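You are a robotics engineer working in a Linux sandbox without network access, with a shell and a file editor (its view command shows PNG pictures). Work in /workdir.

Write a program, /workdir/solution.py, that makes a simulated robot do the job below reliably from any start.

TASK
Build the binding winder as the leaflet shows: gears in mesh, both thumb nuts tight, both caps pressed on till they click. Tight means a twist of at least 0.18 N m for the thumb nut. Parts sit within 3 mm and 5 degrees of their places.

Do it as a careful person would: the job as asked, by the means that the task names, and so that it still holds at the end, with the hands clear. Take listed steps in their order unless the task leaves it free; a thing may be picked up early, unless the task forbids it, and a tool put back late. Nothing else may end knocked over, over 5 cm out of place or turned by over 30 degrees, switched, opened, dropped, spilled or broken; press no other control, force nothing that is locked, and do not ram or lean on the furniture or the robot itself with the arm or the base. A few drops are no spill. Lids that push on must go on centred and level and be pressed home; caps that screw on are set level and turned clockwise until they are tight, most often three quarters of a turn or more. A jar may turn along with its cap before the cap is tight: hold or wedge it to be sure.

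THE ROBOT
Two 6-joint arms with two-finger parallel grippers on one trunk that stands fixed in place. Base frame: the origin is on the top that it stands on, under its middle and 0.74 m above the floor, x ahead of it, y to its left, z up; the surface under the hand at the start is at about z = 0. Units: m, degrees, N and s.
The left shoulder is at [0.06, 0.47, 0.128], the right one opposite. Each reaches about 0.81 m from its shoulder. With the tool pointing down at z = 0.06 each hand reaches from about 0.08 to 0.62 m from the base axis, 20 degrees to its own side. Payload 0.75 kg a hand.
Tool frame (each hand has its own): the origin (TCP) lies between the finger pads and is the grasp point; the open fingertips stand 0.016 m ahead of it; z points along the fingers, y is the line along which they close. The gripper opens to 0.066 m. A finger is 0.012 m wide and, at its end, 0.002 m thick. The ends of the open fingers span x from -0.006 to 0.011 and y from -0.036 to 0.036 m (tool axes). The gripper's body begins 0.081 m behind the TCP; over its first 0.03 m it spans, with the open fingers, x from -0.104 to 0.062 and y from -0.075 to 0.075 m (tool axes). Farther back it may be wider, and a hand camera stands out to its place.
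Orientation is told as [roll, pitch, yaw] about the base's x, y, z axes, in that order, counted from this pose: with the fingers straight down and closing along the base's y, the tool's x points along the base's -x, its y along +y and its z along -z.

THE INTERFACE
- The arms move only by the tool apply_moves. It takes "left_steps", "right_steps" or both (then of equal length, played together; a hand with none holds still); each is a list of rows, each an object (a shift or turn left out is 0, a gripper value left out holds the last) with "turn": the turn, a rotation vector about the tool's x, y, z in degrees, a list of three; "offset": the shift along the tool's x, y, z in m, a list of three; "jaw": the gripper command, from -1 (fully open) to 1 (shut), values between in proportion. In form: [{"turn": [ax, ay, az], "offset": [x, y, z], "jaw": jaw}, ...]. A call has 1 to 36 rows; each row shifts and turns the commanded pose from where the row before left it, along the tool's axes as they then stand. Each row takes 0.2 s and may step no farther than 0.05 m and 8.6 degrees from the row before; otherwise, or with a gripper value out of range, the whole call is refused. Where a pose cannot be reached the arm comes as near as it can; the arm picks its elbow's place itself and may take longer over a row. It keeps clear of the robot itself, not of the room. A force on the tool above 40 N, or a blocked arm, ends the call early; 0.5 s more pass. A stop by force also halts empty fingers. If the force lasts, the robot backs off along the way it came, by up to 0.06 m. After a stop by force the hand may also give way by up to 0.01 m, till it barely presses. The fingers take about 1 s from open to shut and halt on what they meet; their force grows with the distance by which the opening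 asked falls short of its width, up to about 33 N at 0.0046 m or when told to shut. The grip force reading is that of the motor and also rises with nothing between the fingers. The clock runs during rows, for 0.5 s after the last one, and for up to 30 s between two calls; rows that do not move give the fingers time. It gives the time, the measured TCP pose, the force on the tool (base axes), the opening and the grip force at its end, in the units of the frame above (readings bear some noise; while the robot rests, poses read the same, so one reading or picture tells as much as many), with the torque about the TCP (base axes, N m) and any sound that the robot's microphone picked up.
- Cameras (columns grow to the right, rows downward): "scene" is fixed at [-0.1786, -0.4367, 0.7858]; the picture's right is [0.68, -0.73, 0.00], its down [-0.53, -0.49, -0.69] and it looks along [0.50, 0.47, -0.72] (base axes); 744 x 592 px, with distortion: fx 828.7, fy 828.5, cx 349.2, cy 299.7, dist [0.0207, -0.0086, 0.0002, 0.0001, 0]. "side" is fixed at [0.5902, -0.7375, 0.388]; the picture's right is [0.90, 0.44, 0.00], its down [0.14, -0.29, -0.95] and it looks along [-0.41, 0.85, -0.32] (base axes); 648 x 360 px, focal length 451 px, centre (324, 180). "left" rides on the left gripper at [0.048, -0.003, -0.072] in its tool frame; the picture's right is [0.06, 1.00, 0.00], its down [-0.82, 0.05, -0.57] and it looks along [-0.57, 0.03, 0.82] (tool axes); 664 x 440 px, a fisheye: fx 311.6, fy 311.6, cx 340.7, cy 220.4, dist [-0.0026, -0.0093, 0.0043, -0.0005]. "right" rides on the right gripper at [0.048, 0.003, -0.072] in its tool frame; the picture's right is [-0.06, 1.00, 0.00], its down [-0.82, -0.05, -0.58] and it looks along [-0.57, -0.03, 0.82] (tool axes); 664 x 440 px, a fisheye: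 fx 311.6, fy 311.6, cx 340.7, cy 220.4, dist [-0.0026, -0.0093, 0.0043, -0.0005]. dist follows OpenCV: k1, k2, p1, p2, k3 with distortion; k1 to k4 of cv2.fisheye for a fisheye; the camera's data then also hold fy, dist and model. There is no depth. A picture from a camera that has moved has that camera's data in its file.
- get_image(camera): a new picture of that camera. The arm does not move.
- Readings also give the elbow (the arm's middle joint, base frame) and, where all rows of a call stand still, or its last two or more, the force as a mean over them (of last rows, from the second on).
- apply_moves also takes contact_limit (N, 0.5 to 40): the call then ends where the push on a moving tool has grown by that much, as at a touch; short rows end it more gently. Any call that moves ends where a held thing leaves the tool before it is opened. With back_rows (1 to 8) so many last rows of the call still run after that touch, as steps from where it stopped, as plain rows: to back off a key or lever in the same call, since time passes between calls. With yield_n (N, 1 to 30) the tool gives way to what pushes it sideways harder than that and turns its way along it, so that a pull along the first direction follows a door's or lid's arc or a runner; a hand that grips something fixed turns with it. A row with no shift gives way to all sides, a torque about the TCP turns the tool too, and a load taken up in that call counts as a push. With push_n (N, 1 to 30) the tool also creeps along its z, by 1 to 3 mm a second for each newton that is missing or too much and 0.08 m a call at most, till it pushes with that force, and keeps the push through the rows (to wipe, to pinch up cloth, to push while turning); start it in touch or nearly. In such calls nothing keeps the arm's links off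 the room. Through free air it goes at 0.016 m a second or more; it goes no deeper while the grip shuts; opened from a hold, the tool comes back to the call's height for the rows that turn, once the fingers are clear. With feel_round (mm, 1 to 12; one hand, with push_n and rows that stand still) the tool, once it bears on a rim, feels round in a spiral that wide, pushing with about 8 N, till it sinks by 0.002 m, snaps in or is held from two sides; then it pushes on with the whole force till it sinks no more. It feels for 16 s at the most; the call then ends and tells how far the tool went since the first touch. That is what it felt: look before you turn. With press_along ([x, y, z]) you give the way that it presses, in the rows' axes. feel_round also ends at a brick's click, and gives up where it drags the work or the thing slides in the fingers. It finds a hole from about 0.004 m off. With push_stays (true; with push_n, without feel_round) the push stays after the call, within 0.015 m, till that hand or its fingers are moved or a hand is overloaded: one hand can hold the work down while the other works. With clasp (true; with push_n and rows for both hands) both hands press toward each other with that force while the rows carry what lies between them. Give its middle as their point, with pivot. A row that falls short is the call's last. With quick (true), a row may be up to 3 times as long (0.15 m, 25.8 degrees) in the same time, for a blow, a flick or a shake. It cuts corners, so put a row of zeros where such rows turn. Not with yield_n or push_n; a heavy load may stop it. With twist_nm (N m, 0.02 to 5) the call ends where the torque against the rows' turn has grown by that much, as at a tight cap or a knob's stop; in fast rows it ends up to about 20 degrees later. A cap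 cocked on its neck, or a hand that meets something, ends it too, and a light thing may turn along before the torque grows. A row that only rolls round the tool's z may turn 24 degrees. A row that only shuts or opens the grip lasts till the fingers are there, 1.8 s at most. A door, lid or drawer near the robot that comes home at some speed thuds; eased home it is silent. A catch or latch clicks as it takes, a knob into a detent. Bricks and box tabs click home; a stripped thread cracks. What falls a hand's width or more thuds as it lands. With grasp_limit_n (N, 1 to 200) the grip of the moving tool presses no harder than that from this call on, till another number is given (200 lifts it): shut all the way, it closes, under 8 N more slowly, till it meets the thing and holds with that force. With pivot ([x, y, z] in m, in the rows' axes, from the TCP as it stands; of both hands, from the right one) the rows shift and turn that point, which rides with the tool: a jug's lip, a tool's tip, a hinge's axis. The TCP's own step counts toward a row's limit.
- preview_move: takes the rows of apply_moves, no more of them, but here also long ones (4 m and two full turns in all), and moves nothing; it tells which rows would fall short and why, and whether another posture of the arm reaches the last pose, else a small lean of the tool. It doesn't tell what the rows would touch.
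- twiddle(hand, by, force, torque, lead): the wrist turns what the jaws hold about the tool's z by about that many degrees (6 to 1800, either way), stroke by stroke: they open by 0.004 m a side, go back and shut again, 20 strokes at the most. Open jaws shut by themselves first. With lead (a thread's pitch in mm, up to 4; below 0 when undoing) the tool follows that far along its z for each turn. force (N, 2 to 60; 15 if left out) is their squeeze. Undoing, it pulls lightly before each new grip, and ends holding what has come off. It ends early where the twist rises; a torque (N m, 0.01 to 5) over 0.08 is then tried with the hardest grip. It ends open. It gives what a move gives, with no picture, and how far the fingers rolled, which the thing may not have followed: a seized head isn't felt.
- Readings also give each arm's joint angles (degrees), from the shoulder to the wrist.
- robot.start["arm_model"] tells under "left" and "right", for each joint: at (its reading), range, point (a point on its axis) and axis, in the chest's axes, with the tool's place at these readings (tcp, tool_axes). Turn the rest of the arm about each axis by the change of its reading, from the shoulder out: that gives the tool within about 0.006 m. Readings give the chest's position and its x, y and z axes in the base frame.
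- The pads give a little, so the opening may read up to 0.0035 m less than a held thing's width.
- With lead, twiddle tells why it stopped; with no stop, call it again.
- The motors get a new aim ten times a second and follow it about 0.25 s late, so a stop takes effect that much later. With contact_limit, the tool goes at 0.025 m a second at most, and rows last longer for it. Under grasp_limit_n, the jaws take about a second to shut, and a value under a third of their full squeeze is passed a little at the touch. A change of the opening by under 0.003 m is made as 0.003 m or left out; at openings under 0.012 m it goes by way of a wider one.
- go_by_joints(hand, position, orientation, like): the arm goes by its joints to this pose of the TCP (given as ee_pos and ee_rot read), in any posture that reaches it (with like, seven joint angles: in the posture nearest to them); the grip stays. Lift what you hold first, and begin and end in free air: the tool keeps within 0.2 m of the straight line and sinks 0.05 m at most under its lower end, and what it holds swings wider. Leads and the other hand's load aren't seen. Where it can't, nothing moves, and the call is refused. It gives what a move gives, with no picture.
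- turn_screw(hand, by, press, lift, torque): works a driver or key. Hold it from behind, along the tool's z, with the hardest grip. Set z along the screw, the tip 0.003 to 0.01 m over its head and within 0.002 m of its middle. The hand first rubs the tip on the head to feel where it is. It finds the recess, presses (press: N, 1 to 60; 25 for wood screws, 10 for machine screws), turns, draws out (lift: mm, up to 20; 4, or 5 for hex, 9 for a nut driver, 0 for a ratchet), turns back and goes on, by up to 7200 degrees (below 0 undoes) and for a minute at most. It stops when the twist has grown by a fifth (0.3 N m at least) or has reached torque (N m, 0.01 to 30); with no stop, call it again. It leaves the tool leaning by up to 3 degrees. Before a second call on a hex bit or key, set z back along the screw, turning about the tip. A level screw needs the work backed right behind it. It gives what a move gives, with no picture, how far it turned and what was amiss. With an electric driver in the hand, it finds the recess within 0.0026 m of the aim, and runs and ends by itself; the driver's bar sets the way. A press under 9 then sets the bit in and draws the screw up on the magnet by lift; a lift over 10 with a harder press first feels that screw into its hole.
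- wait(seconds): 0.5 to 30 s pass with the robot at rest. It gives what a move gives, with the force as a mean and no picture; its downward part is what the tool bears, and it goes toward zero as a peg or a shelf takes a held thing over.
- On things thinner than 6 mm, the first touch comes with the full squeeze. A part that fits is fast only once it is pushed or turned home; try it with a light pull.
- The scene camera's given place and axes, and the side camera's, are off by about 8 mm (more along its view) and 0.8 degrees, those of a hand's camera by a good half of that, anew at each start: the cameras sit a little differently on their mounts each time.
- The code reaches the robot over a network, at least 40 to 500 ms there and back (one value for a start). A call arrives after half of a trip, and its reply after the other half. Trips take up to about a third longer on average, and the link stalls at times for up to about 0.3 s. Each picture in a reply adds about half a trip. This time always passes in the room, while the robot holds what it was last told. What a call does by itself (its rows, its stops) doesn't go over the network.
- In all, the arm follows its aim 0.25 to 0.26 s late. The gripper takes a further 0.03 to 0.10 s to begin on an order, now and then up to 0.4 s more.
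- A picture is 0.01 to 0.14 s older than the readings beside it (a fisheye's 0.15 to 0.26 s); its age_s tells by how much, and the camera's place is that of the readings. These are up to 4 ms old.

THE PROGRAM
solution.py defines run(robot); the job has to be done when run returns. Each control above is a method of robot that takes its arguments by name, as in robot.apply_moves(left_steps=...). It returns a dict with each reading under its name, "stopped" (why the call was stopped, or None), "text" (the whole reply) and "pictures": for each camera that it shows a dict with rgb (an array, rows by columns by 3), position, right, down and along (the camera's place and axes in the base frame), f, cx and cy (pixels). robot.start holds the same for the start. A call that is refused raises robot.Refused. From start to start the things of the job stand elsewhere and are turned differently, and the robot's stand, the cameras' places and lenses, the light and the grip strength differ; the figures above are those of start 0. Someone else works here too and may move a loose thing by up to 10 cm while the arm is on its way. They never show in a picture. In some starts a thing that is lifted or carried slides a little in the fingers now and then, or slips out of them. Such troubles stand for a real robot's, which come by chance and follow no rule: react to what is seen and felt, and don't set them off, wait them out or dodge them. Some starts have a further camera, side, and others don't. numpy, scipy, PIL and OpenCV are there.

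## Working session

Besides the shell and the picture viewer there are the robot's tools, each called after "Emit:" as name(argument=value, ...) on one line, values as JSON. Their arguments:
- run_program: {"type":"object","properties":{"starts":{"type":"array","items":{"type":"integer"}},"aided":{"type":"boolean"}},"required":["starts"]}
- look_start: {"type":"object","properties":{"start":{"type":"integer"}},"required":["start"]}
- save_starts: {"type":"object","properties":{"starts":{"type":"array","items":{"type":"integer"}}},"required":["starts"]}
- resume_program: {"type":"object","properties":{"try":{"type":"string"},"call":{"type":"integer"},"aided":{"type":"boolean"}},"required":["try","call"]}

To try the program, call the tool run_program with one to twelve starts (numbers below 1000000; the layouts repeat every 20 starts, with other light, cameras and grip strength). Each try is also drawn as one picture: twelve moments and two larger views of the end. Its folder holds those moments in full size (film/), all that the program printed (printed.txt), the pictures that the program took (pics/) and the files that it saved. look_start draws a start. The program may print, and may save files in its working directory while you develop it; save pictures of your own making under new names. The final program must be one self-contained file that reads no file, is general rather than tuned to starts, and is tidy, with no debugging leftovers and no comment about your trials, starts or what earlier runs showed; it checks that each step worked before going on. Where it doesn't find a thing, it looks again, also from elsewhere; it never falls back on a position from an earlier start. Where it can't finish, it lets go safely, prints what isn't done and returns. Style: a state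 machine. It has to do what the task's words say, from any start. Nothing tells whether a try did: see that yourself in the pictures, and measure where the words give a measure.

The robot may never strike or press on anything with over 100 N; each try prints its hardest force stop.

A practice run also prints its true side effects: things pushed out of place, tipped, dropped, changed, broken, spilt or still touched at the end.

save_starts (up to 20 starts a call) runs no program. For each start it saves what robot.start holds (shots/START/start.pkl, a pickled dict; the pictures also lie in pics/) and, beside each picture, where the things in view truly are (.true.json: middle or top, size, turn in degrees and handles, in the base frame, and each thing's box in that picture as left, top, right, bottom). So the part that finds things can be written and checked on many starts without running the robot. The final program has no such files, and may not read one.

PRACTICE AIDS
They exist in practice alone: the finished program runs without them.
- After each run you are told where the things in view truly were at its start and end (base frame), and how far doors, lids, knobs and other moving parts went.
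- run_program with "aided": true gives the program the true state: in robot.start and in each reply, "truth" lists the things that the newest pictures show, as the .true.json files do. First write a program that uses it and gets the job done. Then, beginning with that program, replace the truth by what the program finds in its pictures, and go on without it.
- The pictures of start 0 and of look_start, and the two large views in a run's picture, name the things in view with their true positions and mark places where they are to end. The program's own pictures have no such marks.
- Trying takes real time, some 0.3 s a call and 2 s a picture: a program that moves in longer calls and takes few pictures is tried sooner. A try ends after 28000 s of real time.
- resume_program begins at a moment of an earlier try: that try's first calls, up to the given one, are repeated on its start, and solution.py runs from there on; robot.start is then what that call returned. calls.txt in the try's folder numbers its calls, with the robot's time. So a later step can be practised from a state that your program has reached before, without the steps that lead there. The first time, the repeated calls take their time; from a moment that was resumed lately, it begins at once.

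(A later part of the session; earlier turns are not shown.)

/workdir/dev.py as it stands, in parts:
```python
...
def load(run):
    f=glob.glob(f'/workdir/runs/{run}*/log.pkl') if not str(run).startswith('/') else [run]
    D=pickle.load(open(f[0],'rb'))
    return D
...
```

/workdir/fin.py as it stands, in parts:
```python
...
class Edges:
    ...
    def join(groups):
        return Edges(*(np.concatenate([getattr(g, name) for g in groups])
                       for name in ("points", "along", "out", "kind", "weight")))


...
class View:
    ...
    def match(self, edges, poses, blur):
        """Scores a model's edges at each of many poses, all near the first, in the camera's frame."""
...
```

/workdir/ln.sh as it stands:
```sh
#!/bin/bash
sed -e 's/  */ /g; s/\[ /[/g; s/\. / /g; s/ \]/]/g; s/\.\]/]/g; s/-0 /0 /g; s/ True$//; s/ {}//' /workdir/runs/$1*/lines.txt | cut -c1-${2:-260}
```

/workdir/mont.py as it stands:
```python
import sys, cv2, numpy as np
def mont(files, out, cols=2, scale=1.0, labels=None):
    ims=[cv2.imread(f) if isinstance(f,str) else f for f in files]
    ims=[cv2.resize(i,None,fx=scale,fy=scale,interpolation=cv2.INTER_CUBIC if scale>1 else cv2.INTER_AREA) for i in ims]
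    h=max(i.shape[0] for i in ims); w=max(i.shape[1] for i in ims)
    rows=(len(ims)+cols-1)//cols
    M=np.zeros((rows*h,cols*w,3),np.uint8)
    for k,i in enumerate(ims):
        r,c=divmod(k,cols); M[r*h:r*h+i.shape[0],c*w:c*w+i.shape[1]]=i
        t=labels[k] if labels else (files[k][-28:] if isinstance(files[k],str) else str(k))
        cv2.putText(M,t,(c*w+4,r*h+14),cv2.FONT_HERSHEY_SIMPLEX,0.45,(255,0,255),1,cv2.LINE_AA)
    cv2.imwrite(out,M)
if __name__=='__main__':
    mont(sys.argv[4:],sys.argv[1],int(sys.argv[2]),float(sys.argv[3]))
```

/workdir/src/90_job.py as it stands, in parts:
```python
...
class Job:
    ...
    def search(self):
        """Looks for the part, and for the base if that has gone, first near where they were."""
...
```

```bash
cd /workdir; ./ln.sh 020_start66 130 | awk '$1>=318 && $1<=420' | head -90; cat > t.py <<'EOF'
from dev import *
D=load('020_start66')
for i in list(range(374,424))+list(range(460,471)):
    n,kw,r=D['log'][i]
    if n!='apply_moves':continue
    st=kw.get('left_steps') or kw.get('right_steps')
    print(i,len(st),'roll %.0f'%sum(x.get('turn',[0,0,0])[2] for x in st),'jaw' if any('jaw' in x for x in st) else '',np.round(np.array(r['left_ee_pos'])*1000,1),r['left_ee_rot'],r['left_wrist_force'],r['left_torque'][2],round(r['left_finger_gap']*1000,1),r['left_gripper_force'],(r['stopped'] or '')[:50])
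EOF
python3 t.py
```

```text
318 on pin 0:0.62 6:0.78 2:0.63 4:0.71 10:0.74 p1.0
318 check [-0.1 0 0 0.4 0.7 5.8] False
318 == fasten thumb nut 619.1
321 base 0.69 153 [-0.7 -1.2 -0.3]
321 settle [0.2 0.2 -30.7] [0.1 -0.2 -0]
322 settle [-1.2 1.3 0.1] [0.3 0.1 -0.2]
323 settle [-1 1.2 0.2] [0.3 0.1 -0.2]
324 settle [-0.4 -0.4 0.4] [0 -0.2 0]
327 stroke -319.2 1.0 25.2 False [-0.2 0.4 5.5]
330 base 0.79 119 [0.3 0.4 -0.7]
330 settle [0.1 -2.3 5] [-0.8 -0.6 -0]
331 settle [0 -1.9 -0.3] [-0.2 0.1 0.1]
332 settle [-0.7 -0.1 -0.6] [0.3 0.2 0.1]
335 stroke -318.9 2.1 24.2 False [1 0.9 4.7]
338 settle [-0.2 -1.2 4.2] [-0.1 -0.5 -0]
339 settle [0.8 -1.3 0.7] [-0.5 -0.4 -0]
340 settle [-0.3 -0.3 0.6] [-0.1 -0.2 -0.2]
343 stroke -320.4 3.9 24.2 False [1 1.4 3.9]
346 base 0.58 124 [-0.2 -0.2 -0.2]
346 settle [-0.3 -0.8 5.3] [-0.5 -0.4 -0]
347 settle [0.6 -1.2 0.3] [-0.1 0 0]
348 settle [0.1 -1 0.3] [0.1 0.1 0.2]
349 settle [-1.1 -0.2 0.2] [0.5 0.2 0.2]
350 settle [-1.7 0.2 -0.1] [0.8 0.1 0.2]
351 settle [-0.4 -0.8 0.1] [0.6 -0.4 0]
354 stroke -318.2 3.6 24.4 False [0.3 1.6 4.1]
357 base 0.57 117 [-0.1 0 -0.4]
357 settle [0.7 -2 5.6] [0.2 -1.3 -0]
358 settle [-0.4 -2.1 1.4] [-0.3 -0.1 -0.3]
359 settle [-0.5 -1.9 0.5] [-0.1 0 -0.2]
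360 settle [0.8 -0.8 0.6] [0.2 -0.3 -0.3]
361 settle [-0.5 0.8 -0] [0.6 0 -0.3]
364 stroke -319.6 1.2 23.4 False [4.2 -1.1 3.2]
367 base 0.60 138 [0.5 0.7 0.5]
367 settle [-1 1.8 5.1] [0.5 -0.6 -0]
368 settle [-1.6 -0.1 -2.1] [0.4 0.3 -0.1]
369 settle [-1.7 0.2 0.2] [0.3 0.2 0]
370 settle [-0.2 -0.2 0.3] [0.2 -0.2 -0.1]
373 stroke -319.7 4.8 25.0 False [0.8 0.7 4.7]
376 base 0.55 128 [0.2 0.3 -0.1]
376 settle [0.4 0.2 5.9] [-0.3 -1.1 -0]
377 settle [0.8 -1 1.8] [-0.4 -0.1 -0.1]
378 settle [0.6 -0.7 0.9] [-0.3 -0.1 -0.1]
381 stroke -310.9 -8.0 25.2 True [1.5 1 5.6]
384 base 0.63 173 [0 -0.2 -0]
384 settle [-2.4 -2 2.3] [-0.4 -0.3 0]
385 settle [0.3 -2.3 -1] [-0.3 -0.9 -0.6]
386 settle [3.9 0.8 -2.9] [0.2 -1.7 -1.5]
387 settle [-1.2 3.1 -1.7] [0.4 0.4 -0.4]
388 settle [-1.5 2.7 1.2] [0.1 0.2 -0.5]
389 settle [-0.6 -0.1 1.2] [-0.4 -0.2 -0.4]
392 slow -49.1 10.6 25.2 False
395 base 0.59 157 [-0.1 0 0.1]
395 settle [-1.5 -1.6 3.7] [-1.1 -0.3 0]
396 settle [-1.7 -2.1 0.5] [-0.9 0 -0.1]
397 settle [-0.1 -0.7 -0] [-0.6 -0.4 -0.6]
400 slow -49.4 12.9 25.2 False
403 base 0.60 157 [0.1 0 0.1]
403 settle [-1 -1.9 3.1] [-0.8 -0.9 0]
404 settle [-1.1 -2 0] [-0.5 -0.7 0.3]
405 settle [-0.9 -0.5 -0.4] [-0.1 -0.8 -0]
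406 settle [-0.3 0.3 -1.9] [0 -1 0]
407 settle [0.5 0 1.4] [-0.4 -1.5 0]
408 settle [-0.2 0.7 -2.6] [0.1 -1.3 0.1]
409 settle [0.6 0.2 1.3] [-0.2 -1.9 0.2]
412 slow -49.1 12.7 25.2 False
415 base 0.64 121 [0.1 0.2 -3.7]
415 settle [-0.2 -5.3 3.5] [-0.5 -2.2 -0]
416 settle [-1.1 0 -0.6] [0.2 0.2 0]
417 settle [0.9 -0.9 -0.7] [-0.1 -0.4 -0.1]
418 settle [0.6 -0.2 -1] [0.1 -0.3 0.1]
420 TROUBLE the fingers did not get the thumb nut
420 == recover thumb nut 845.9
374 2 roll 0 jaw [308.2 170.6  77.4] [-2.0, 1.2, 148.1] [-0.2, 0.8, 2.9] 0.02 40.0 0.1 
375 15 roll -320  [305.9 169.9  76.3] [-2.0, -0.5, 107.6] [1.0, -1.9, 2.3] -0.05 40.0 0.2 
377 7 roll 0  [306.4 170.1  80.4] [-2.8, -0.3, 107.7] [3.2, -4.3, -2.3] 0.01 40.0 0.1 
378 6 roll -0  [306.6 169.8  81.3] [-2.8, -0.2, 107.7] [2.1, -3.2, -3.7] -0.05 40.0 0.0 
379 2 roll 0 jaw [307.3 170.4  81.9] [-2.8, -0.1, 107.8] [2.9, -3.4, -2.1] -0.01 25.0 21.1 
380 5 roll -0  [307.3 170.5  81.8] [-2.7, -0.1, 107.8] [-2.8, 5.5, 6.6] 0.01 25.0 20.6 
381 23 roll 320  [308.8 170.9  80. ] [-1.8, 2.1, 157.0] [0.7, -0.3, 0.1] -0.09 25.2 21.1 stopped in row 23 (left hand): the torque grew by 
382 2 roll 0 jaw [308.9 171.1  79.9] [-1.8, 2.1, 158.2] [0.7, -0.7, 0.9] 0.04 40.0 0.1 
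383 9 roll -175  [308.2 171.9  80. ] [2.1, -1.8, -26.6] [1.9, -2.1, 1.6] -0.03 40.0 0.0 
385 6 roll -1  [305.9 171.8  83.1] [1.7, -1.3, -25.9] [0.0, 0.1, -5.2] -0.04 40.0 0.1 
386 4 roll -1  [302.5 168.9  84.8] [0.9, -0.8, -25.0] [-2.4, 2.6, 0.3] 0.0 40.0 0.1 
387 5 roll 1  [306.9 166.4  83.9] [1.6, -2.8, -26.2] [5.7, -7.4, 0.5] 0.07 40.0 0.1 
388 6 roll -0  [307.2 166.7  81. ] [1.8, -2.5, -26.1] [-2.7, 3.5, 1.3] 0.02 40.0 0.1 
389 4 roll 0  [306.5 169.4  81. ] [2.1, -1.9, -26.2] [-1.6, 3.4, -1.4] 0.04 40.0 0.1 
390 2 roll 0 jaw [307.9 171.   80.9] [2.4, -1.8, -26.0] [-1.7, 4.0, -0.2] 0.03 25.2 21.0 
391 5 roll -0  [307.9 171.   80.8] [2.4, -1.7, -26.0] [-4.5, 4.7, 6.0] 0.01 25.2 21.3 
392 35 roll 50  [307.  170.6  79.1] [2.8, 1.0, -75.3] [-0.5, -0.1, 4.0] 0.11 25.2 21.2 
393 2 roll 0 jaw [307.  170.7  78.9] [2.8, 1.0, -75.8] [0.6, 0.5, 2.4] 0.03 40.3 0.1 
394 4 roll -48  [307.6 171.5  78.6] [2.7, -1.4, -27.5] [-1.1, 1.0, 1.3] 0.02 40.3 0.1 
396 6 roll -0  [307.9 171.6  81.7] [2.7, -1.7, -27.4] [0.9, -1.3, -4.1] -0.04 40.3 0.0 
397 4 roll -0  [306.4 170.4  82.1] [2.2, -1.5, -26.9] [-0.4, -0.4, 0.0] -0.03 40.3 0.2 
398 2 roll 0 jaw [307.5 171.5  82.1] [2.1, -1.4, -26.6] [-1.1, 2.3, 0.4] 0.0 25.2 20.7 
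399 5 roll -0  [307.4 171.5  82. ] [2.1, -1.4, -26.6] [-1.2, -0.5, 3.2] 0.04 25.2 21.2 
400 35 roll 50  [307.2 171.9  80.2] [2.2, 0.9, -75.9] [0.2, -0.2, 3.6] 0.13 25.2 20.7 
401 2 roll 0 jaw [307.2 172.   80.1] [2.2, 0.9, -76.4] [-1.6, 0.5, 1.5] 0.04 40.3 0.1 
402 4 roll -50  [307.1 172.1  78.9] [2.2, -1.0, -27.2] [-2.5, 3.1, 0.2] -0.05 40.3 0.0 
404 6 roll 0  [307.2 172.   82.2] [2.1, -1.3, -27.5] [3.3, -3.7, -3.1] 0.03 40.3 0.0 
405 4 roll -0  [307.  170.7  82.6] [1.7, -1.4, -27.2] [-1.7, 2.5, -0.9] -0.03 40.3 0.1 
406 4 roll -0  [306.4 169.9  84. ] [1.5, -1.2, -27.2] [-2.8, 2.5, -0.4] -0.05 40.3 0.0 
407 6 roll 0  [305.8 170.2  80.7] [1.6, -0.6, -27.2] [-3.7, 4.5, 0.6] 0.02 40.3 0.2 
408 6 roll -0  [306.4 169.6  84.7] [1.3, -1.0, -27.3] [3.1, -3.9, -2.9] -0.07 40.3 0.1 
409 6 roll 0  [305.8 170.1  80.7] [1.3, -0.3, -27.4] [-5.0, 6.0, -0.7] 0.01 40.3 0.0 
410 2 roll 0 jaw [307.8 171.6  80.9] [1.5, -0.4, -27.0] [-3.6, 5.6, 2.3] 0.04 25.2 21.3 
411 5 roll -0  [307.8 171.7  80.9] [1.4, -0.3, -27.0] [-1.1, 2.1, 5.8] 0.02 25.2 20.7 
412 35 roll 50  [307.7 171.3  79.5] [1.1, 0.9, -76.1] [1.0, -2.2, 4.2] 0.13 25.2 21.0 
413 2 roll 0 jaw [307.6 171.4  79.4] [1.1, 0.9, -76.5] [0.1, -1.4, 2.3] 0.01 40.3 0.0 
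414 10 roll -186  [307.2 171.9  78.4] [-1.1, -1.1, 108.7] [-1.6, 2.5, 0.5] 0.02 40.3 0.1 
416 7 roll 0  [308.1 165.4  83. ] [-2.9, 0.4, 108.6] [4.9, -5.4, -2.0] 0.0 40.3 0.0 
417 4 roll -0  [306.3 166.3  83. ] [-2.5, 0.0, 108.7] [-2.8, 1.5, -1.8] -0.01 40.3 0.0 
418 4 roll 0  [306.6 165.6  83.3] [-2.5, 0.2, 108.5] [-0.1, -0.2, -1.0] -0.06 40.3 0.0 
419 2 roll 0 jaw [309.6 162.8  83.5] [-2.8, 1.4, 108.5] [3.9, -5.7, -0.2] 0.01 20.8 21.0 
420 2 roll 0 jaw [308.7 164.2  83.7] [-2.6, 0.9, 108.9] [0.6, -1.2, -1.2] 0.03 39.8 0.0 
422 7 roll -0  [309.  163.5 117.7] [-2.8, 1.2, 108.9] [-0.4, 1.4, -5.4] -0.01 39.8 0.0 
460 5 roll -0  [307.4 171.3  80.7] [2.3, -2.1, -27.3] [-1.4, 2.5, 3.9] 0.02 25.2 21.2 
461 35 roll 50  [307.2 170.9  79.6] [3.0, 0.4, -76.2] [0.4, -0.8, 4.4] 0.09 25.2 20.9 
462 2 roll 0 jaw [307.2 170.9  79.5] [3.0, 0.4, -77.1] [-1.2, 1.9, 0.7] 0.03 40.3 0.0 
463 10 roll -185  [307.  170.9  78. ] [-2.9, -0.4, 107.3] [1.3, -2.0, 1.9] 0.0 40.3 0.0 
465 5 roll 0  [307.1 170.4  84.3] [-3.2, 0.4, 107.3] [3.6, -3.9, -3.5] -0.01 40.3 0.0 
466 6 roll 0  [307.3 170.5  82. ] [-3.0, 0.1, 107.3] [-2.9, 4.8, 0.6] 0.05 40.3 0.1 
467 2 roll 0 jaw [307.6 170.5  82. ] [-3.1, 0.1, 107.4] [-3.7, 5.1, 4.0] 0.02 25.5 21.3 
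468 5 roll -0  [307.6 170.5  82. ] [-3.1, 0.1, 107.4] [-4.7, 7.2, 6.7] 0.01 25.5 21.0 
469 23 roll 320  [297.2 163.3  78.3] [0.3, -2.0, 16.7] [-0.3, 0.0, 0.2] 0.04 0.0 15.7 stopped in row 7 (left hand): the held thing left 
```

```bash
cd /workdir; cat > t.py <<'EOF'
from dev import *
import re
for run in sorted(glob.glob('runs/020_*')+glob.glob('runs/017_*')):
    L=open(run+'/lines.txt').read().split('\n');D=load('/workdir/'+run+'/log.pkl');out=[]
    for l in L+['0 == fasten']:
        if '== fasten' in l or '== choose' in l:
            if out:print(run[5:],side[0],'F%.0f'%F,'n%d'%n,' '.join(out))
            out=[];n=0
        m=re.match(r'(\d+) (stroke|slow|final) (\S+) (\S+)(.*)',l)
        if m:
            i=int(m.group(1));kw=D['log'][i][1];r=D['log'][i][2];side='left' if 'left_steps' in kw else 'right';F=r[side+'_gripper_force']
            k=m.group(2);a=abs(float(m.group(3)));t=float(m.group(4))
            if k=='stroke':
                n+=1
                if 'True' in l:out.append('S%.0f'%a)
            elif k=='slow':out.append('s%.0f'%a+('' if 'stopped' in l else ':%.0f'%t))
            else:out.append('[%.0f]'%t)
    del D
EOF
python3 t.py
```

```text
017_start46 r F33 n7 S276 s46:6 [19] s30:-0 [35]
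017_start46 l F33 n7 S282 s48:17 s23:-11 [26] s24:-12 [27]
017_start47 r F26 n7 S282 s27:2 [20] s49:20 s48:28
017_start47 l F27 n7 S272 s45:-4 [30] s26:-22 [20]
017_start48 r F25 n7 S263 s21:2 [32] s48:19 s21:-12 [26]
017_start48 l F25 n7 S289 s31:-5 [27] s20:-3 [22]
017_start49 r F30 n7 S273 s16:-9 [34] s48:24 s20:-7 [29]
017_start49 l F29 n7 S294 s20:0 [32] s24:-3 [39]
017_start50 r F33 n7 S271 s25:-6 [30] s13:-2 [28]
017_start50 l F34 n7 S278 s16:4 [40] s11:-11 [38]
017_start51 r F21 n7 S265 s43:-2 [23] s10:-6 [10]
017_start51 l F21 n9 S305 s49:21 s48:21 s49:15 S8 s49:13 s49:12 s49:14 S7 s32:-5 [12] s26:-14 [9]
017_start53 r F27 n7 S283 s43:-11 [33] s7:-5 [37]
017_start53 l F28 n7 S302 s36:-13 [33] s35:-1 [38]
017_start54 r F33 n7 S263 s2:-13 [20] s11:-10 [29]
017_start54 l F34 n7 S270 s13:-12 [32] s2:-8 [28]
017_start55 r F32 n7 S276 s15:-9 [36] s20:-6 [34]
017_start55 l F34 n7 S260 s21:-2 [37] s20:-5 [39]
017_start56 r F33 n7 S275 s22:-6 [37] s28:-14 [33]
017_start56 l F33 n7 S279 s10:-12 [36] s10:-11 [39]
017_start57 r F33 n7 S275 s11:-1 [31] s4:-7 [29]
017_start57 l F33 n7 S280 s12:-15 [28] s14:0 [29]
017_start58 r F33 n7 S265 s35:-18 [35] s4:-7 [35]
017_start58 l F33 n7 S278 s14:2 [42] s14:-2 [36]
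020_start60 r F25 n7 S261 s29:-11 [11] s28:-3 [6]
020_start60 l F25 n7 S269 s39:-17 [33] s36:-1 [37]
020_start61 r F21 n7 S262 s48:22 s48:22 s18:1 [22] s49:18 s18:-11 [33]
020_start61 l F21 n7 S285 s48:23 s41:-24 [29] s49:17 s40:-1 [14]
020_start62 r F24 n7 S260 s34:-2 [37] s35:-2 [28]
020_start62 l F25 n7 S288 s41:-0 [33] s41:2 [40]
020_start63 r F32 n7 S277 s12:-7 [34] s12:-7 [7]
020_start63 l F32 n7 S286 s9:-8 [28] s13:-3 [29]
020_start64 r F29 n7 S259 s16:-9 [28] s21:-11 [25]
020_start64 l F29 n7 S285 s13:-22 [23] s17:-7 [33]
020_start65 r F24 n7 S262 s39:1 [24] s6:-3 [24]
020_start65 l F24 n7 S294 s48:12 s48:18 s30:-0 [26] s48:15 s2:-8 [25]
020_start66 r F21 n7 S300 s35:-15 [13] s49:20 s49:13 s49:10 s30:-1 [29]
020_start66 l F21 n7 S311 s49:11 s49:13 s49:13
020_start66 l F21 n1 S27 s49:14 s50:6 s49:8
020_start66 l F20 n1 S32 s49:14 s49:21 s49:15
020_start67 r F27 n7 S280 s21:-1 [32] s21:-3 [29]
020_start67 l F27 n8 S280 s48:20 s48:18 s49:16 S10 s19:-0 [28] s33:-4 [30]
020_start68 r F33 n7 S279 s32:-5 [37] s2:-12 [32]
020_start68 l F33 n7 S306 s18:0 [33] s19:-15 [27]
020_start69 r F23 n7 S285 s17:4 [27] s48:25 s15:-1 [29]
020_start69 l F23 n7 S288 s49:12 s39:2 [23] s49:23 s49:25
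020_start71 r F33 n8 S70 s50:3 s50:6 s50:3 S95 s11:-1 [37] s4:-13 [30]
020_start71 l F33 n7 S279 s23:-14 [33] s8:-2 [24]
```

```bash
cd /workdir; cat > t.py <<'EOF'
from dev import *
import re
for run in ['runs/017_start51','runs/017_start47','runs/017_start48','runs/017_start50','runs/017_start58','runs/017_start46']:
    L=open(run+'/lines.txt').read().split('\n');D=load('/workdir/'+run+'/log.pkl');out=[]
    def yaw(i,side):
        for k in range(i,len(D['log'])):
            if D['log'][k][0]=='get_image':
                T=[t for t in D['log'][k][2].get('truth') or [] if t['name']=='thumb nut' and t['centre'][2]>0.05 and (t['centre'][1]>0.06)==(side=='left')]
                return T[0]['yaw'] if T else np.nan
    for l in L+['0 == fasten']:
        if '== fasten' in l or '== choose' in l:
            if out:print(run[5:],side[0],'F%.0f'%F,' '.join(out[5:]))
            out=[];y0=0
        m=re.match(r'(\d+) (stroke|slow|final) (\S+) (\S+)(.*)',l)
        if m:
            i=int(m.group(1));kw=D['log'][i][1];r=D['log'][i][2];side='left' if 'left_steps' in kw else 'right';F=r[side+'_gripper_force']
            k=m.group(2);a=abs(float(m.group(3)));t=float(m.group(4))
            if k=='slow' and 'stopped' in l:out.append('s%.0f'%a);continue
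            y=yaw(i,side);d=(y0-y+20)%360-20;y0=y
            out.append({'stroke':'S%.0f'%a,'slow':'s%.0f:%.0f'%(a,t),'final':'[%.0f]'%t}[k]+'(%.0f)'%d)
    del D
EOF
python3 t.py
```

```text
017_start51 r F21 S320(313) S265(259) s43:-2(8) [23](0) s10:-6(0) [10](0)
017_start51 l F21 S320(317) S305(277) s49:21(1) s48:21(1) s49:15(2) S8(0) s49:13(1) s49:12(1) s49:14(1) S7(-1) s32:-5(1) [12](0) s26:-14(1) [9](0)
017_start47 r F26 S320(318) S282(267) s27:2(1) [20](0) s49:20(2) s48:28(1)
017_start47 l F27 S319(319) S272(252) s45:-4(5) [30](0) s26:-22(1) [20](0)
017_start48 r F25 S319(320) S263(250) s21:2(14) [32](0) s48:19(1) s21:-12(1) [26](0)
017_start48 l F25 S319(317) S289(278) s31:-5(3) [27](0) s20:-3(1) [22](0)
017_start50 r F33 S319(320) S271(261) s25:-6(14) [30](0) s13:-2(1) [28](0)
017_start50 l F34 S319(317) S278(274) s16:4(1) [40](0) s11:-11(1) [38](0)
017_start58 r F33 S320(315) S265(259) s35:-18(9) [35](0) s4:-7(2) [35](0)
017_start58 l F33 S320(315) S278(272) s14:2(3) [42](0) s14:-2(1) [36](0)
017_start46 r F33 S320(320) S276(262) s46:6(15) [19](0) s30:-0(1) [35](0)
017_start46 l F33 S320(316) S282(272) s48:17(5) s23:-11(1) [26](0) s24:-12(1) [27](0)
```

```bash
cd /workdir; for s in 70 65; do ./ln.sh 020_start$s 150 | awk '/== plan bridge/{c++} c>=1' | grep -vE "settle|  base|candidate" | head -42; echo; done; ./ln.sh 020_start70 150 | grep -E "TROUBLE|== mount" | head -8
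```

```text
108 == plan bridge plate 211.1
108 left True lean 0.0 at [441.1 103.5 24] 0.0 yaw -89.5 -89.6
108 == pick bridge plate 211.1
110 base 0.89 311 [0 0.4 -0.4]
110 follow 0.93 1.0 138 [0 0 0 0.1 -0.1 -0.4]
112 follow 0.90 1.0 135 [-0.1 0 -0.1 -0.1 -0.2 -0.2]
113 grip 39.8
115 held 0.88 0.83 p1.0 [0 -0.2 0] [0.2 0.7 -0.1]
115 vote bridge plate [5.3 0]
115 == mount bridge plate 223.5
116 TROUBLE the left hand was stopped: stopped in row 10 (left hand): the held thing left the tool; the commanded pose is now the measured one
116 == recover bridge plate 227.3
119 == search bridge plate 230.6
119 no view found no free way for the left hand
121 best bridge plate 0.74
121 vote bridge plate [10.8 0]
123 best bridge plate 0.76
123 vote bridge plate [13.6 0]
123 == resume bridge plate 250.6
123 == prepare bridge plate 250.6
123 == plan bridge plate 250.6
123 left True lean 0.0 at [447.2 104.3 24] 0.0 yaw -87.5 -89.6
123 == pick bridge plate 250.6
125 base 0.95 310 [0 -0.5 -0.3]
125 follow 0.93 1.0 140 [0 0 -0.1 0.4 -0.1 -0.3]
127 follow 0.91 1.0 135 [-0.1 0 0 -0.2 -0.3 -0.2]
129 grip 39.8
131 held 0.86 0.81 p1.0 [-0.4 -0.1 -0.2] [-0.1 -1 -0.1]
131 vote bridge plate [4.8 0]
131 == mount bridge plate 271.3
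132 TROUBLE the left hand was stopped: stopped in row 17 (left hand): the held thing left the tool; the commanded pose is now the measured one
132 == recover bridge plate 276.7
135 == search bridge plate 280.0
137 best bridge plate 0.66
137 vote bridge plate [0 2.7]
139 best bridge plate 0.93 0.67 0.62 0.62 0.57 0.57
139 vote bridge plate [14 15.5]
139 == resume bridge plate 319.7
139 == prepare bridge plate 319.7
139 == plan bridge plate 319.7
139 TROUBLE found no way to bring the bridge plate to its place
139 == recover bridge plate 319.7

106 == plan bridge plate 233.0
106 left True lean 10.0 at [453.9 45.9 24] 0.0 yaw -90.6 -90.8
106 == pick bridge plate 233.0
108 base 0.95 316 [0.1 0.4 -1.2]
108 follow 0.94 1.0 131 [0 0 0 -0.7 0.3 -0.2]
110 follow 0.90 0.8 134 [-0.1 0 0 -0.1 0 -0]
111 grip 39.6
113 held 0.89 0.84 p0.9 [-0.3 0 0] [-0.2 0.3 -0.2]
113 vote bridge plate [6.4 0.3]
113 == mount bridge plate 247.6
114 TROUBLE the left hand was stopped: stopped in row 19 (left hand): the held thing left the tool; the commanded pose is now the measured one
114 == recover bridge plate 253.8
117 == search bridge plate 257.5
119 best bridge plate 0.79 0.61 0.51 0.50
119 vote bridge plate [0.3 10]
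121 best bridge plate 0.88
121 vote bridge plate [12.6 0.2]
121 == resume bridge plate 298.7
121 == prepare bridge plate 298.7
121 == plan bridge plate 298.7
121 TROUBLE found no way to bring the bridge plate to its place
121 == recover bridge plate 298.7
123 == search bridge plate 321.6
123 no view found no free way for the left hand
125 best bridge plate 0.86
125 vote bridge plate [0 11.1]
127 best bridge plate 0.88 0.39 0.39 0.37 0.36 0.36 0.33 0.31 0.31 0.31
127 vote bridge plate [14.1 0]
127 == resume bridge plate 357.4
127 == prepare bridge plate 357.4
127 == plan bridge plate 357.4
127 left True lean 0.0 at [405.6 49.5 20] 16.3 yaw -87.0 -90.8
127 == pick bridge plate 357.4
129 follow 0.91 1.0 138 [-0.3 -0.6 0 0.1 0 -0.4]
131 follow 0.89 1.0 134 [-0.1 -0.3 -0.1 0 -0.1 -0.2]
133 grip 39.6
135 held 0.86 0.81 p1.0 [-0.1 -0.1 0.2] [0 -0.1 0.3]
135 vote bridge plate [4.2 0.8]
135 == mount bridge plate 396.3
137 held 0.91 0.86 p1.0 [-0.3 0.1 0.1] [-0.1 -0.1 -0.1]
139 held 0.91 0.86 p1.0 [0.2 0 -0] [0.2 0 -0.1]
144 aimed [-0.5 0.5 0.2 0.7 0 22.2]

31 == mount large gear 84.3
56 == mount middle gear 128.0
84 == mount small gear 171.9
115 == mount bridge plate 223.5
116 TROUBLE the left hand was stopped: stopped in row 10 (left hand): the held thing left the tool; the commanded pose is now the measured one
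131 == mount bridge plate 271.3
132 TROUBLE the left hand was stopped: stopped in row 17 (left hand): the held thing left the tool; the commanded pose is now the measured one
139 TROUBLE found no way to bring the bridge plate to its place
```

```bash
cd /workdir; ./ln.sh 020_start71 130 | awk '$1>=176 && $1<=206'; ./ln.sh 020_start60 130 | awk '/== mount bridge/{c++} c>=1' | grep -vE "settle" | head -30; ./ln.sh 020_start69 150 | grep -B8 -A3 "out of reach"; ./ln.sh 020_start67 150 | head -12
```

```text
176 on pin 0:0.59 6:0.72 2:0.64 4:0.63 10:0.73 p1.0
176 check [0.1 0 0 0.1 -0.8 5.8] False
176 == fasten thumb nut 298.4
179 base 0.78 352 [0.4 -0.2 -0.9]
179 settle [0.5 -0.6 -32.5] [-0.4 -0.1 -0]
180 settle [-1.1 -0.1 -0.2] [0 0.2 -0.3]
181 settle [1 -0.5 0] [0.1 -0.3 -0.3]
182 settle [-0.2 0 0.1] [0.1 0 -0.3]
185 stroke 319.3 7.3 24.0 False [0.2 0.5 6.5]
188 settle [0.3 2.5 7] [0.9 -0.4 -0]
189 settle [0.4 -1.1 -2.5] [-0.6 0.1 0]
190 settle [0.2 -0.9 0.6] [-0.2 0 -0.1]
193 stroke 319.7 6.4 24.0 False [-0.2 -0.2 4.8]
196 base 0.71 297 [-4.1 -10.1 -0.5]
196 settle [-33.8 9.3 7.7] [0.9 0.4 -0]
197 settle [-0.3 -1.2 0.7] [0.1 0.3 0]
198 settle [0.3 1 0.8] [0.5 0.1 -0.2]
199 settle [-0.6 0.1 0.9] [0.2 0.3 -0.3]
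202 stroke 70.2 -5.5 22.1 True [-2.4 -5.4 5.9]
205 base 0.89 522 [-2.1 -3.9 -1.6]
205 settle [-6.6 3.8 2.2] [1.3 -0.4 -0]
206 settle [-0.7 0.6 0.5] [-0.3 -0.5 -0.4]
116 == mount bridge plate 238.2
118 held 0.86 0.82 p0.7 [-0.5 0 0.1] [0.2 0.1 -0.1]
120 held 0.87 0.82 p0.8 [0.6 0.1 -0.1] [-0.2 0 0]
122 aimed [0.2 0.5 0 -0.2 0.2 22]
123 bear [0.4 -0.1 16.8]
124 gate 18.0 [0.5 0.6 0.1 0.3 -0.1 13.8] PASS
125 lower 13.8 0 [0.8 -0.6 8.9] [4.5 -6 0.6]
126 lower 8.9 0 [1 -0.6 8.8] [-3.1 6.2 14.7]
127 lower 8.8 4 [0.9 -0.7 8.8] [-4 8.2 5.9]
128 lower 8.8 8 [0.9 -0.7 8.8] [-2.2 4.8 11.6]
128 seated [0.1 0 0 0.9 -0.6 8.8] False
130 held 0.86 0.81 p0.8 [0 -0.1 -0] [0.3 -0.1 -0.3]
130 TROUBLE the bridge plate does not go down
130 == recover bridge plate 264.3
133 == mount bridge plate 268.6
135 base 0.73 49 [-0.1 0.5 0.2]
135 held 0.87 0.82 p0.7 [-0.6 -0.1 0.1] [-0.2 0.1 0.3]
137 held 0.85 0.79 p0.8 [0.5 0 -0.1] [0.2 0 -0.2]
141 aimed [0.2 0.6 0.1 -0.1 0.1 21.4]
142 bear [0 -0.3 15.8]
143 gate 18.0 [0.8 0.9 0.1 0.4 -0.4 12.5] PASS
144 lower 12.5 0 [0.8 0.6 4] [7.1 -10.8 -3.5]
145 lower 4.0 0 [1 -0.3 -0] [-0.3 1.4 2.6]
145 seated [0 0 -0.1 1 -0.3 -0] False
147 held 0.88 0.83 p0.8 [0 0 -0] [0.1 -0.1 -0.2]
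150 == check bridge plate 297.6
151 on pin 0:0.86 18:0.21 p1.0
151 check [0.1 0 0 1 -0.5 -0] False
151 == choose bridge plate 297.6
151 == prepare thumb nut 297.6
102 on pin 0:0.79 10:0.42 28:0.22 p1.0
102 check [-0.2 -0.1 -0.5 -0.2 0.2 0] False
102 == choose middle gear 206.7
102 == prepare small gear 206.7
102 == plan small gear 206.7
102 left True lean 15.0 at [200.3 398.2 12] 0.0 yaw 58.0 -59.6
102 == pick small gear 206.7
104 follow 0.85 0.9 206 [0 -0.1 1.7 -0.8 0.4 0.1]
105 TROUBLE the left hand was stopped: left hand out of reach, approached as far as the arm can
105 == recover small gear 217.1
108 == search small gear 220.7
108 no view found no free way for the left hand
0 == survey None 0.0
22 TROUBLE the board and the base were not seen well enough
22 == recover None 53.5
24 == survey None 57.3
46 board [350.8 52] leaflet [523.8 52.6]
46 vote base [9.3 0.2]
46 candidate standing [248.4 -199 12] 0.1 0.78 0.78 3
46 candidate standing [248.6 -199.4 11.9] 0.1 0.79 0.78 3
46 candidate standing [248.5 -199.2 11.9] 0.0 0.74 0.77 3
46 best large gear 0.78
46 vote large gear [2.6 3.2 5.2 6.8 4.7 3.7]
46 candidate standing [169.7 286.1 8.1] 14.4 0.91 0.86 2
```

```bash
cd /workdir; cat > t.py <<'EOF'
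import re,glob,numpy as np
n=0
for run in sorted(glob.glob('runs/01[1-7]_*')+glob.glob('runs/020_*')):
    try:L=open(run+'/lines.txt').read().split('\n')
    except Exception:continue
    name=None;out=[];n+=1
    for l in L:
        m=re.search(r'== (\w+) (.*) [\d.]+$',l)
        if m:name=m.group(2);st=m.group(1)
        if 'TROUBLE' in l and ('left the tool' in l or 'slipped' in l) and st!='fasten':out.append('DROP %s/%s row %s'%(name,st,re.findall(r'row (\d+)',l)))
        if re.match(r'\d+ held ',l):
            a,b=[np.array(x.split(),float) for x in re.findall(r'\[(.*?)\]',l)]
            if b[2]>1.4:out.append('%s/%s %.1f'%(name,st,b[2]))
    if out:print(run[5:],out)
print(n)
EOF
python3 t.py 2>&1 | tail -40; grep -n "tips" src/*.py | cut -c1-140
```

```text
011_start22 ["DROP thumb nut/mount row ['9']"]
011_start27 ['large gear/mount 4.0']
015_start45 ["DROP middle gear/mount row ['2']"]
017_start46 ["DROP crank/mount row ['10']"]
017_start48 ["DROP bridge plate/mount row ['20']", 'crank/pick 2.9']
017_start50 ['middle gear/mount 6.5']
017_start53 ['thumb nut/mount 4.1', 'crank cap/mount 1.7']
017_start57 ['reel cap/mount 2.1']
020_start65 ["DROP bridge plate/mount row ['19']", "DROP thumb nut/mount row ['13']"]
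020_start69 ['large gear/mount 2.3', 'reel/mount 4.0']
020_start70 ["DROP bridge plate/mount row ['10']", "DROP bridge plate/mount row ['17']"]
020_start71 ['reel/mount 3.8']
42
src/65_kit.py:19:    width, tips: how wide it is where the fingers take it, and how high their tips then are
src/65_kit.py:30:    def __init__(self, name, solid, paint, mark, seat, width, tips, gates, mate=None, tumble=Tumble()):
src/65_kit.py:34:        self.girth, self.tips, self.gates = width * MM, tips * MM, np.array(gates) * MM
src/65_kit.py:66:        height = self.tips + 5.5 * MM * np.abs(np.sin(lean))
src/65_kit.py:70:        """Frames about whose y axes it tips over; the fingers close along them to turn it back."""
src/65_kit.py:94:        return max(self.solid.height - self.tips + 12 * MM, 45 * MM)
src/67_search.py:64:        tips = pose(turn(np.vstack([np.zeros(3), circle(16 * DEG, 6), circle(32 * DEG, 10)])))
src/67_search.py:66:                for rise in (-6 * MM, 6 * MM) for tip in tips]
src/80_skills.py:267:        top = cap.height(self.scene.base) + cap.solid.height - cap.tips
```

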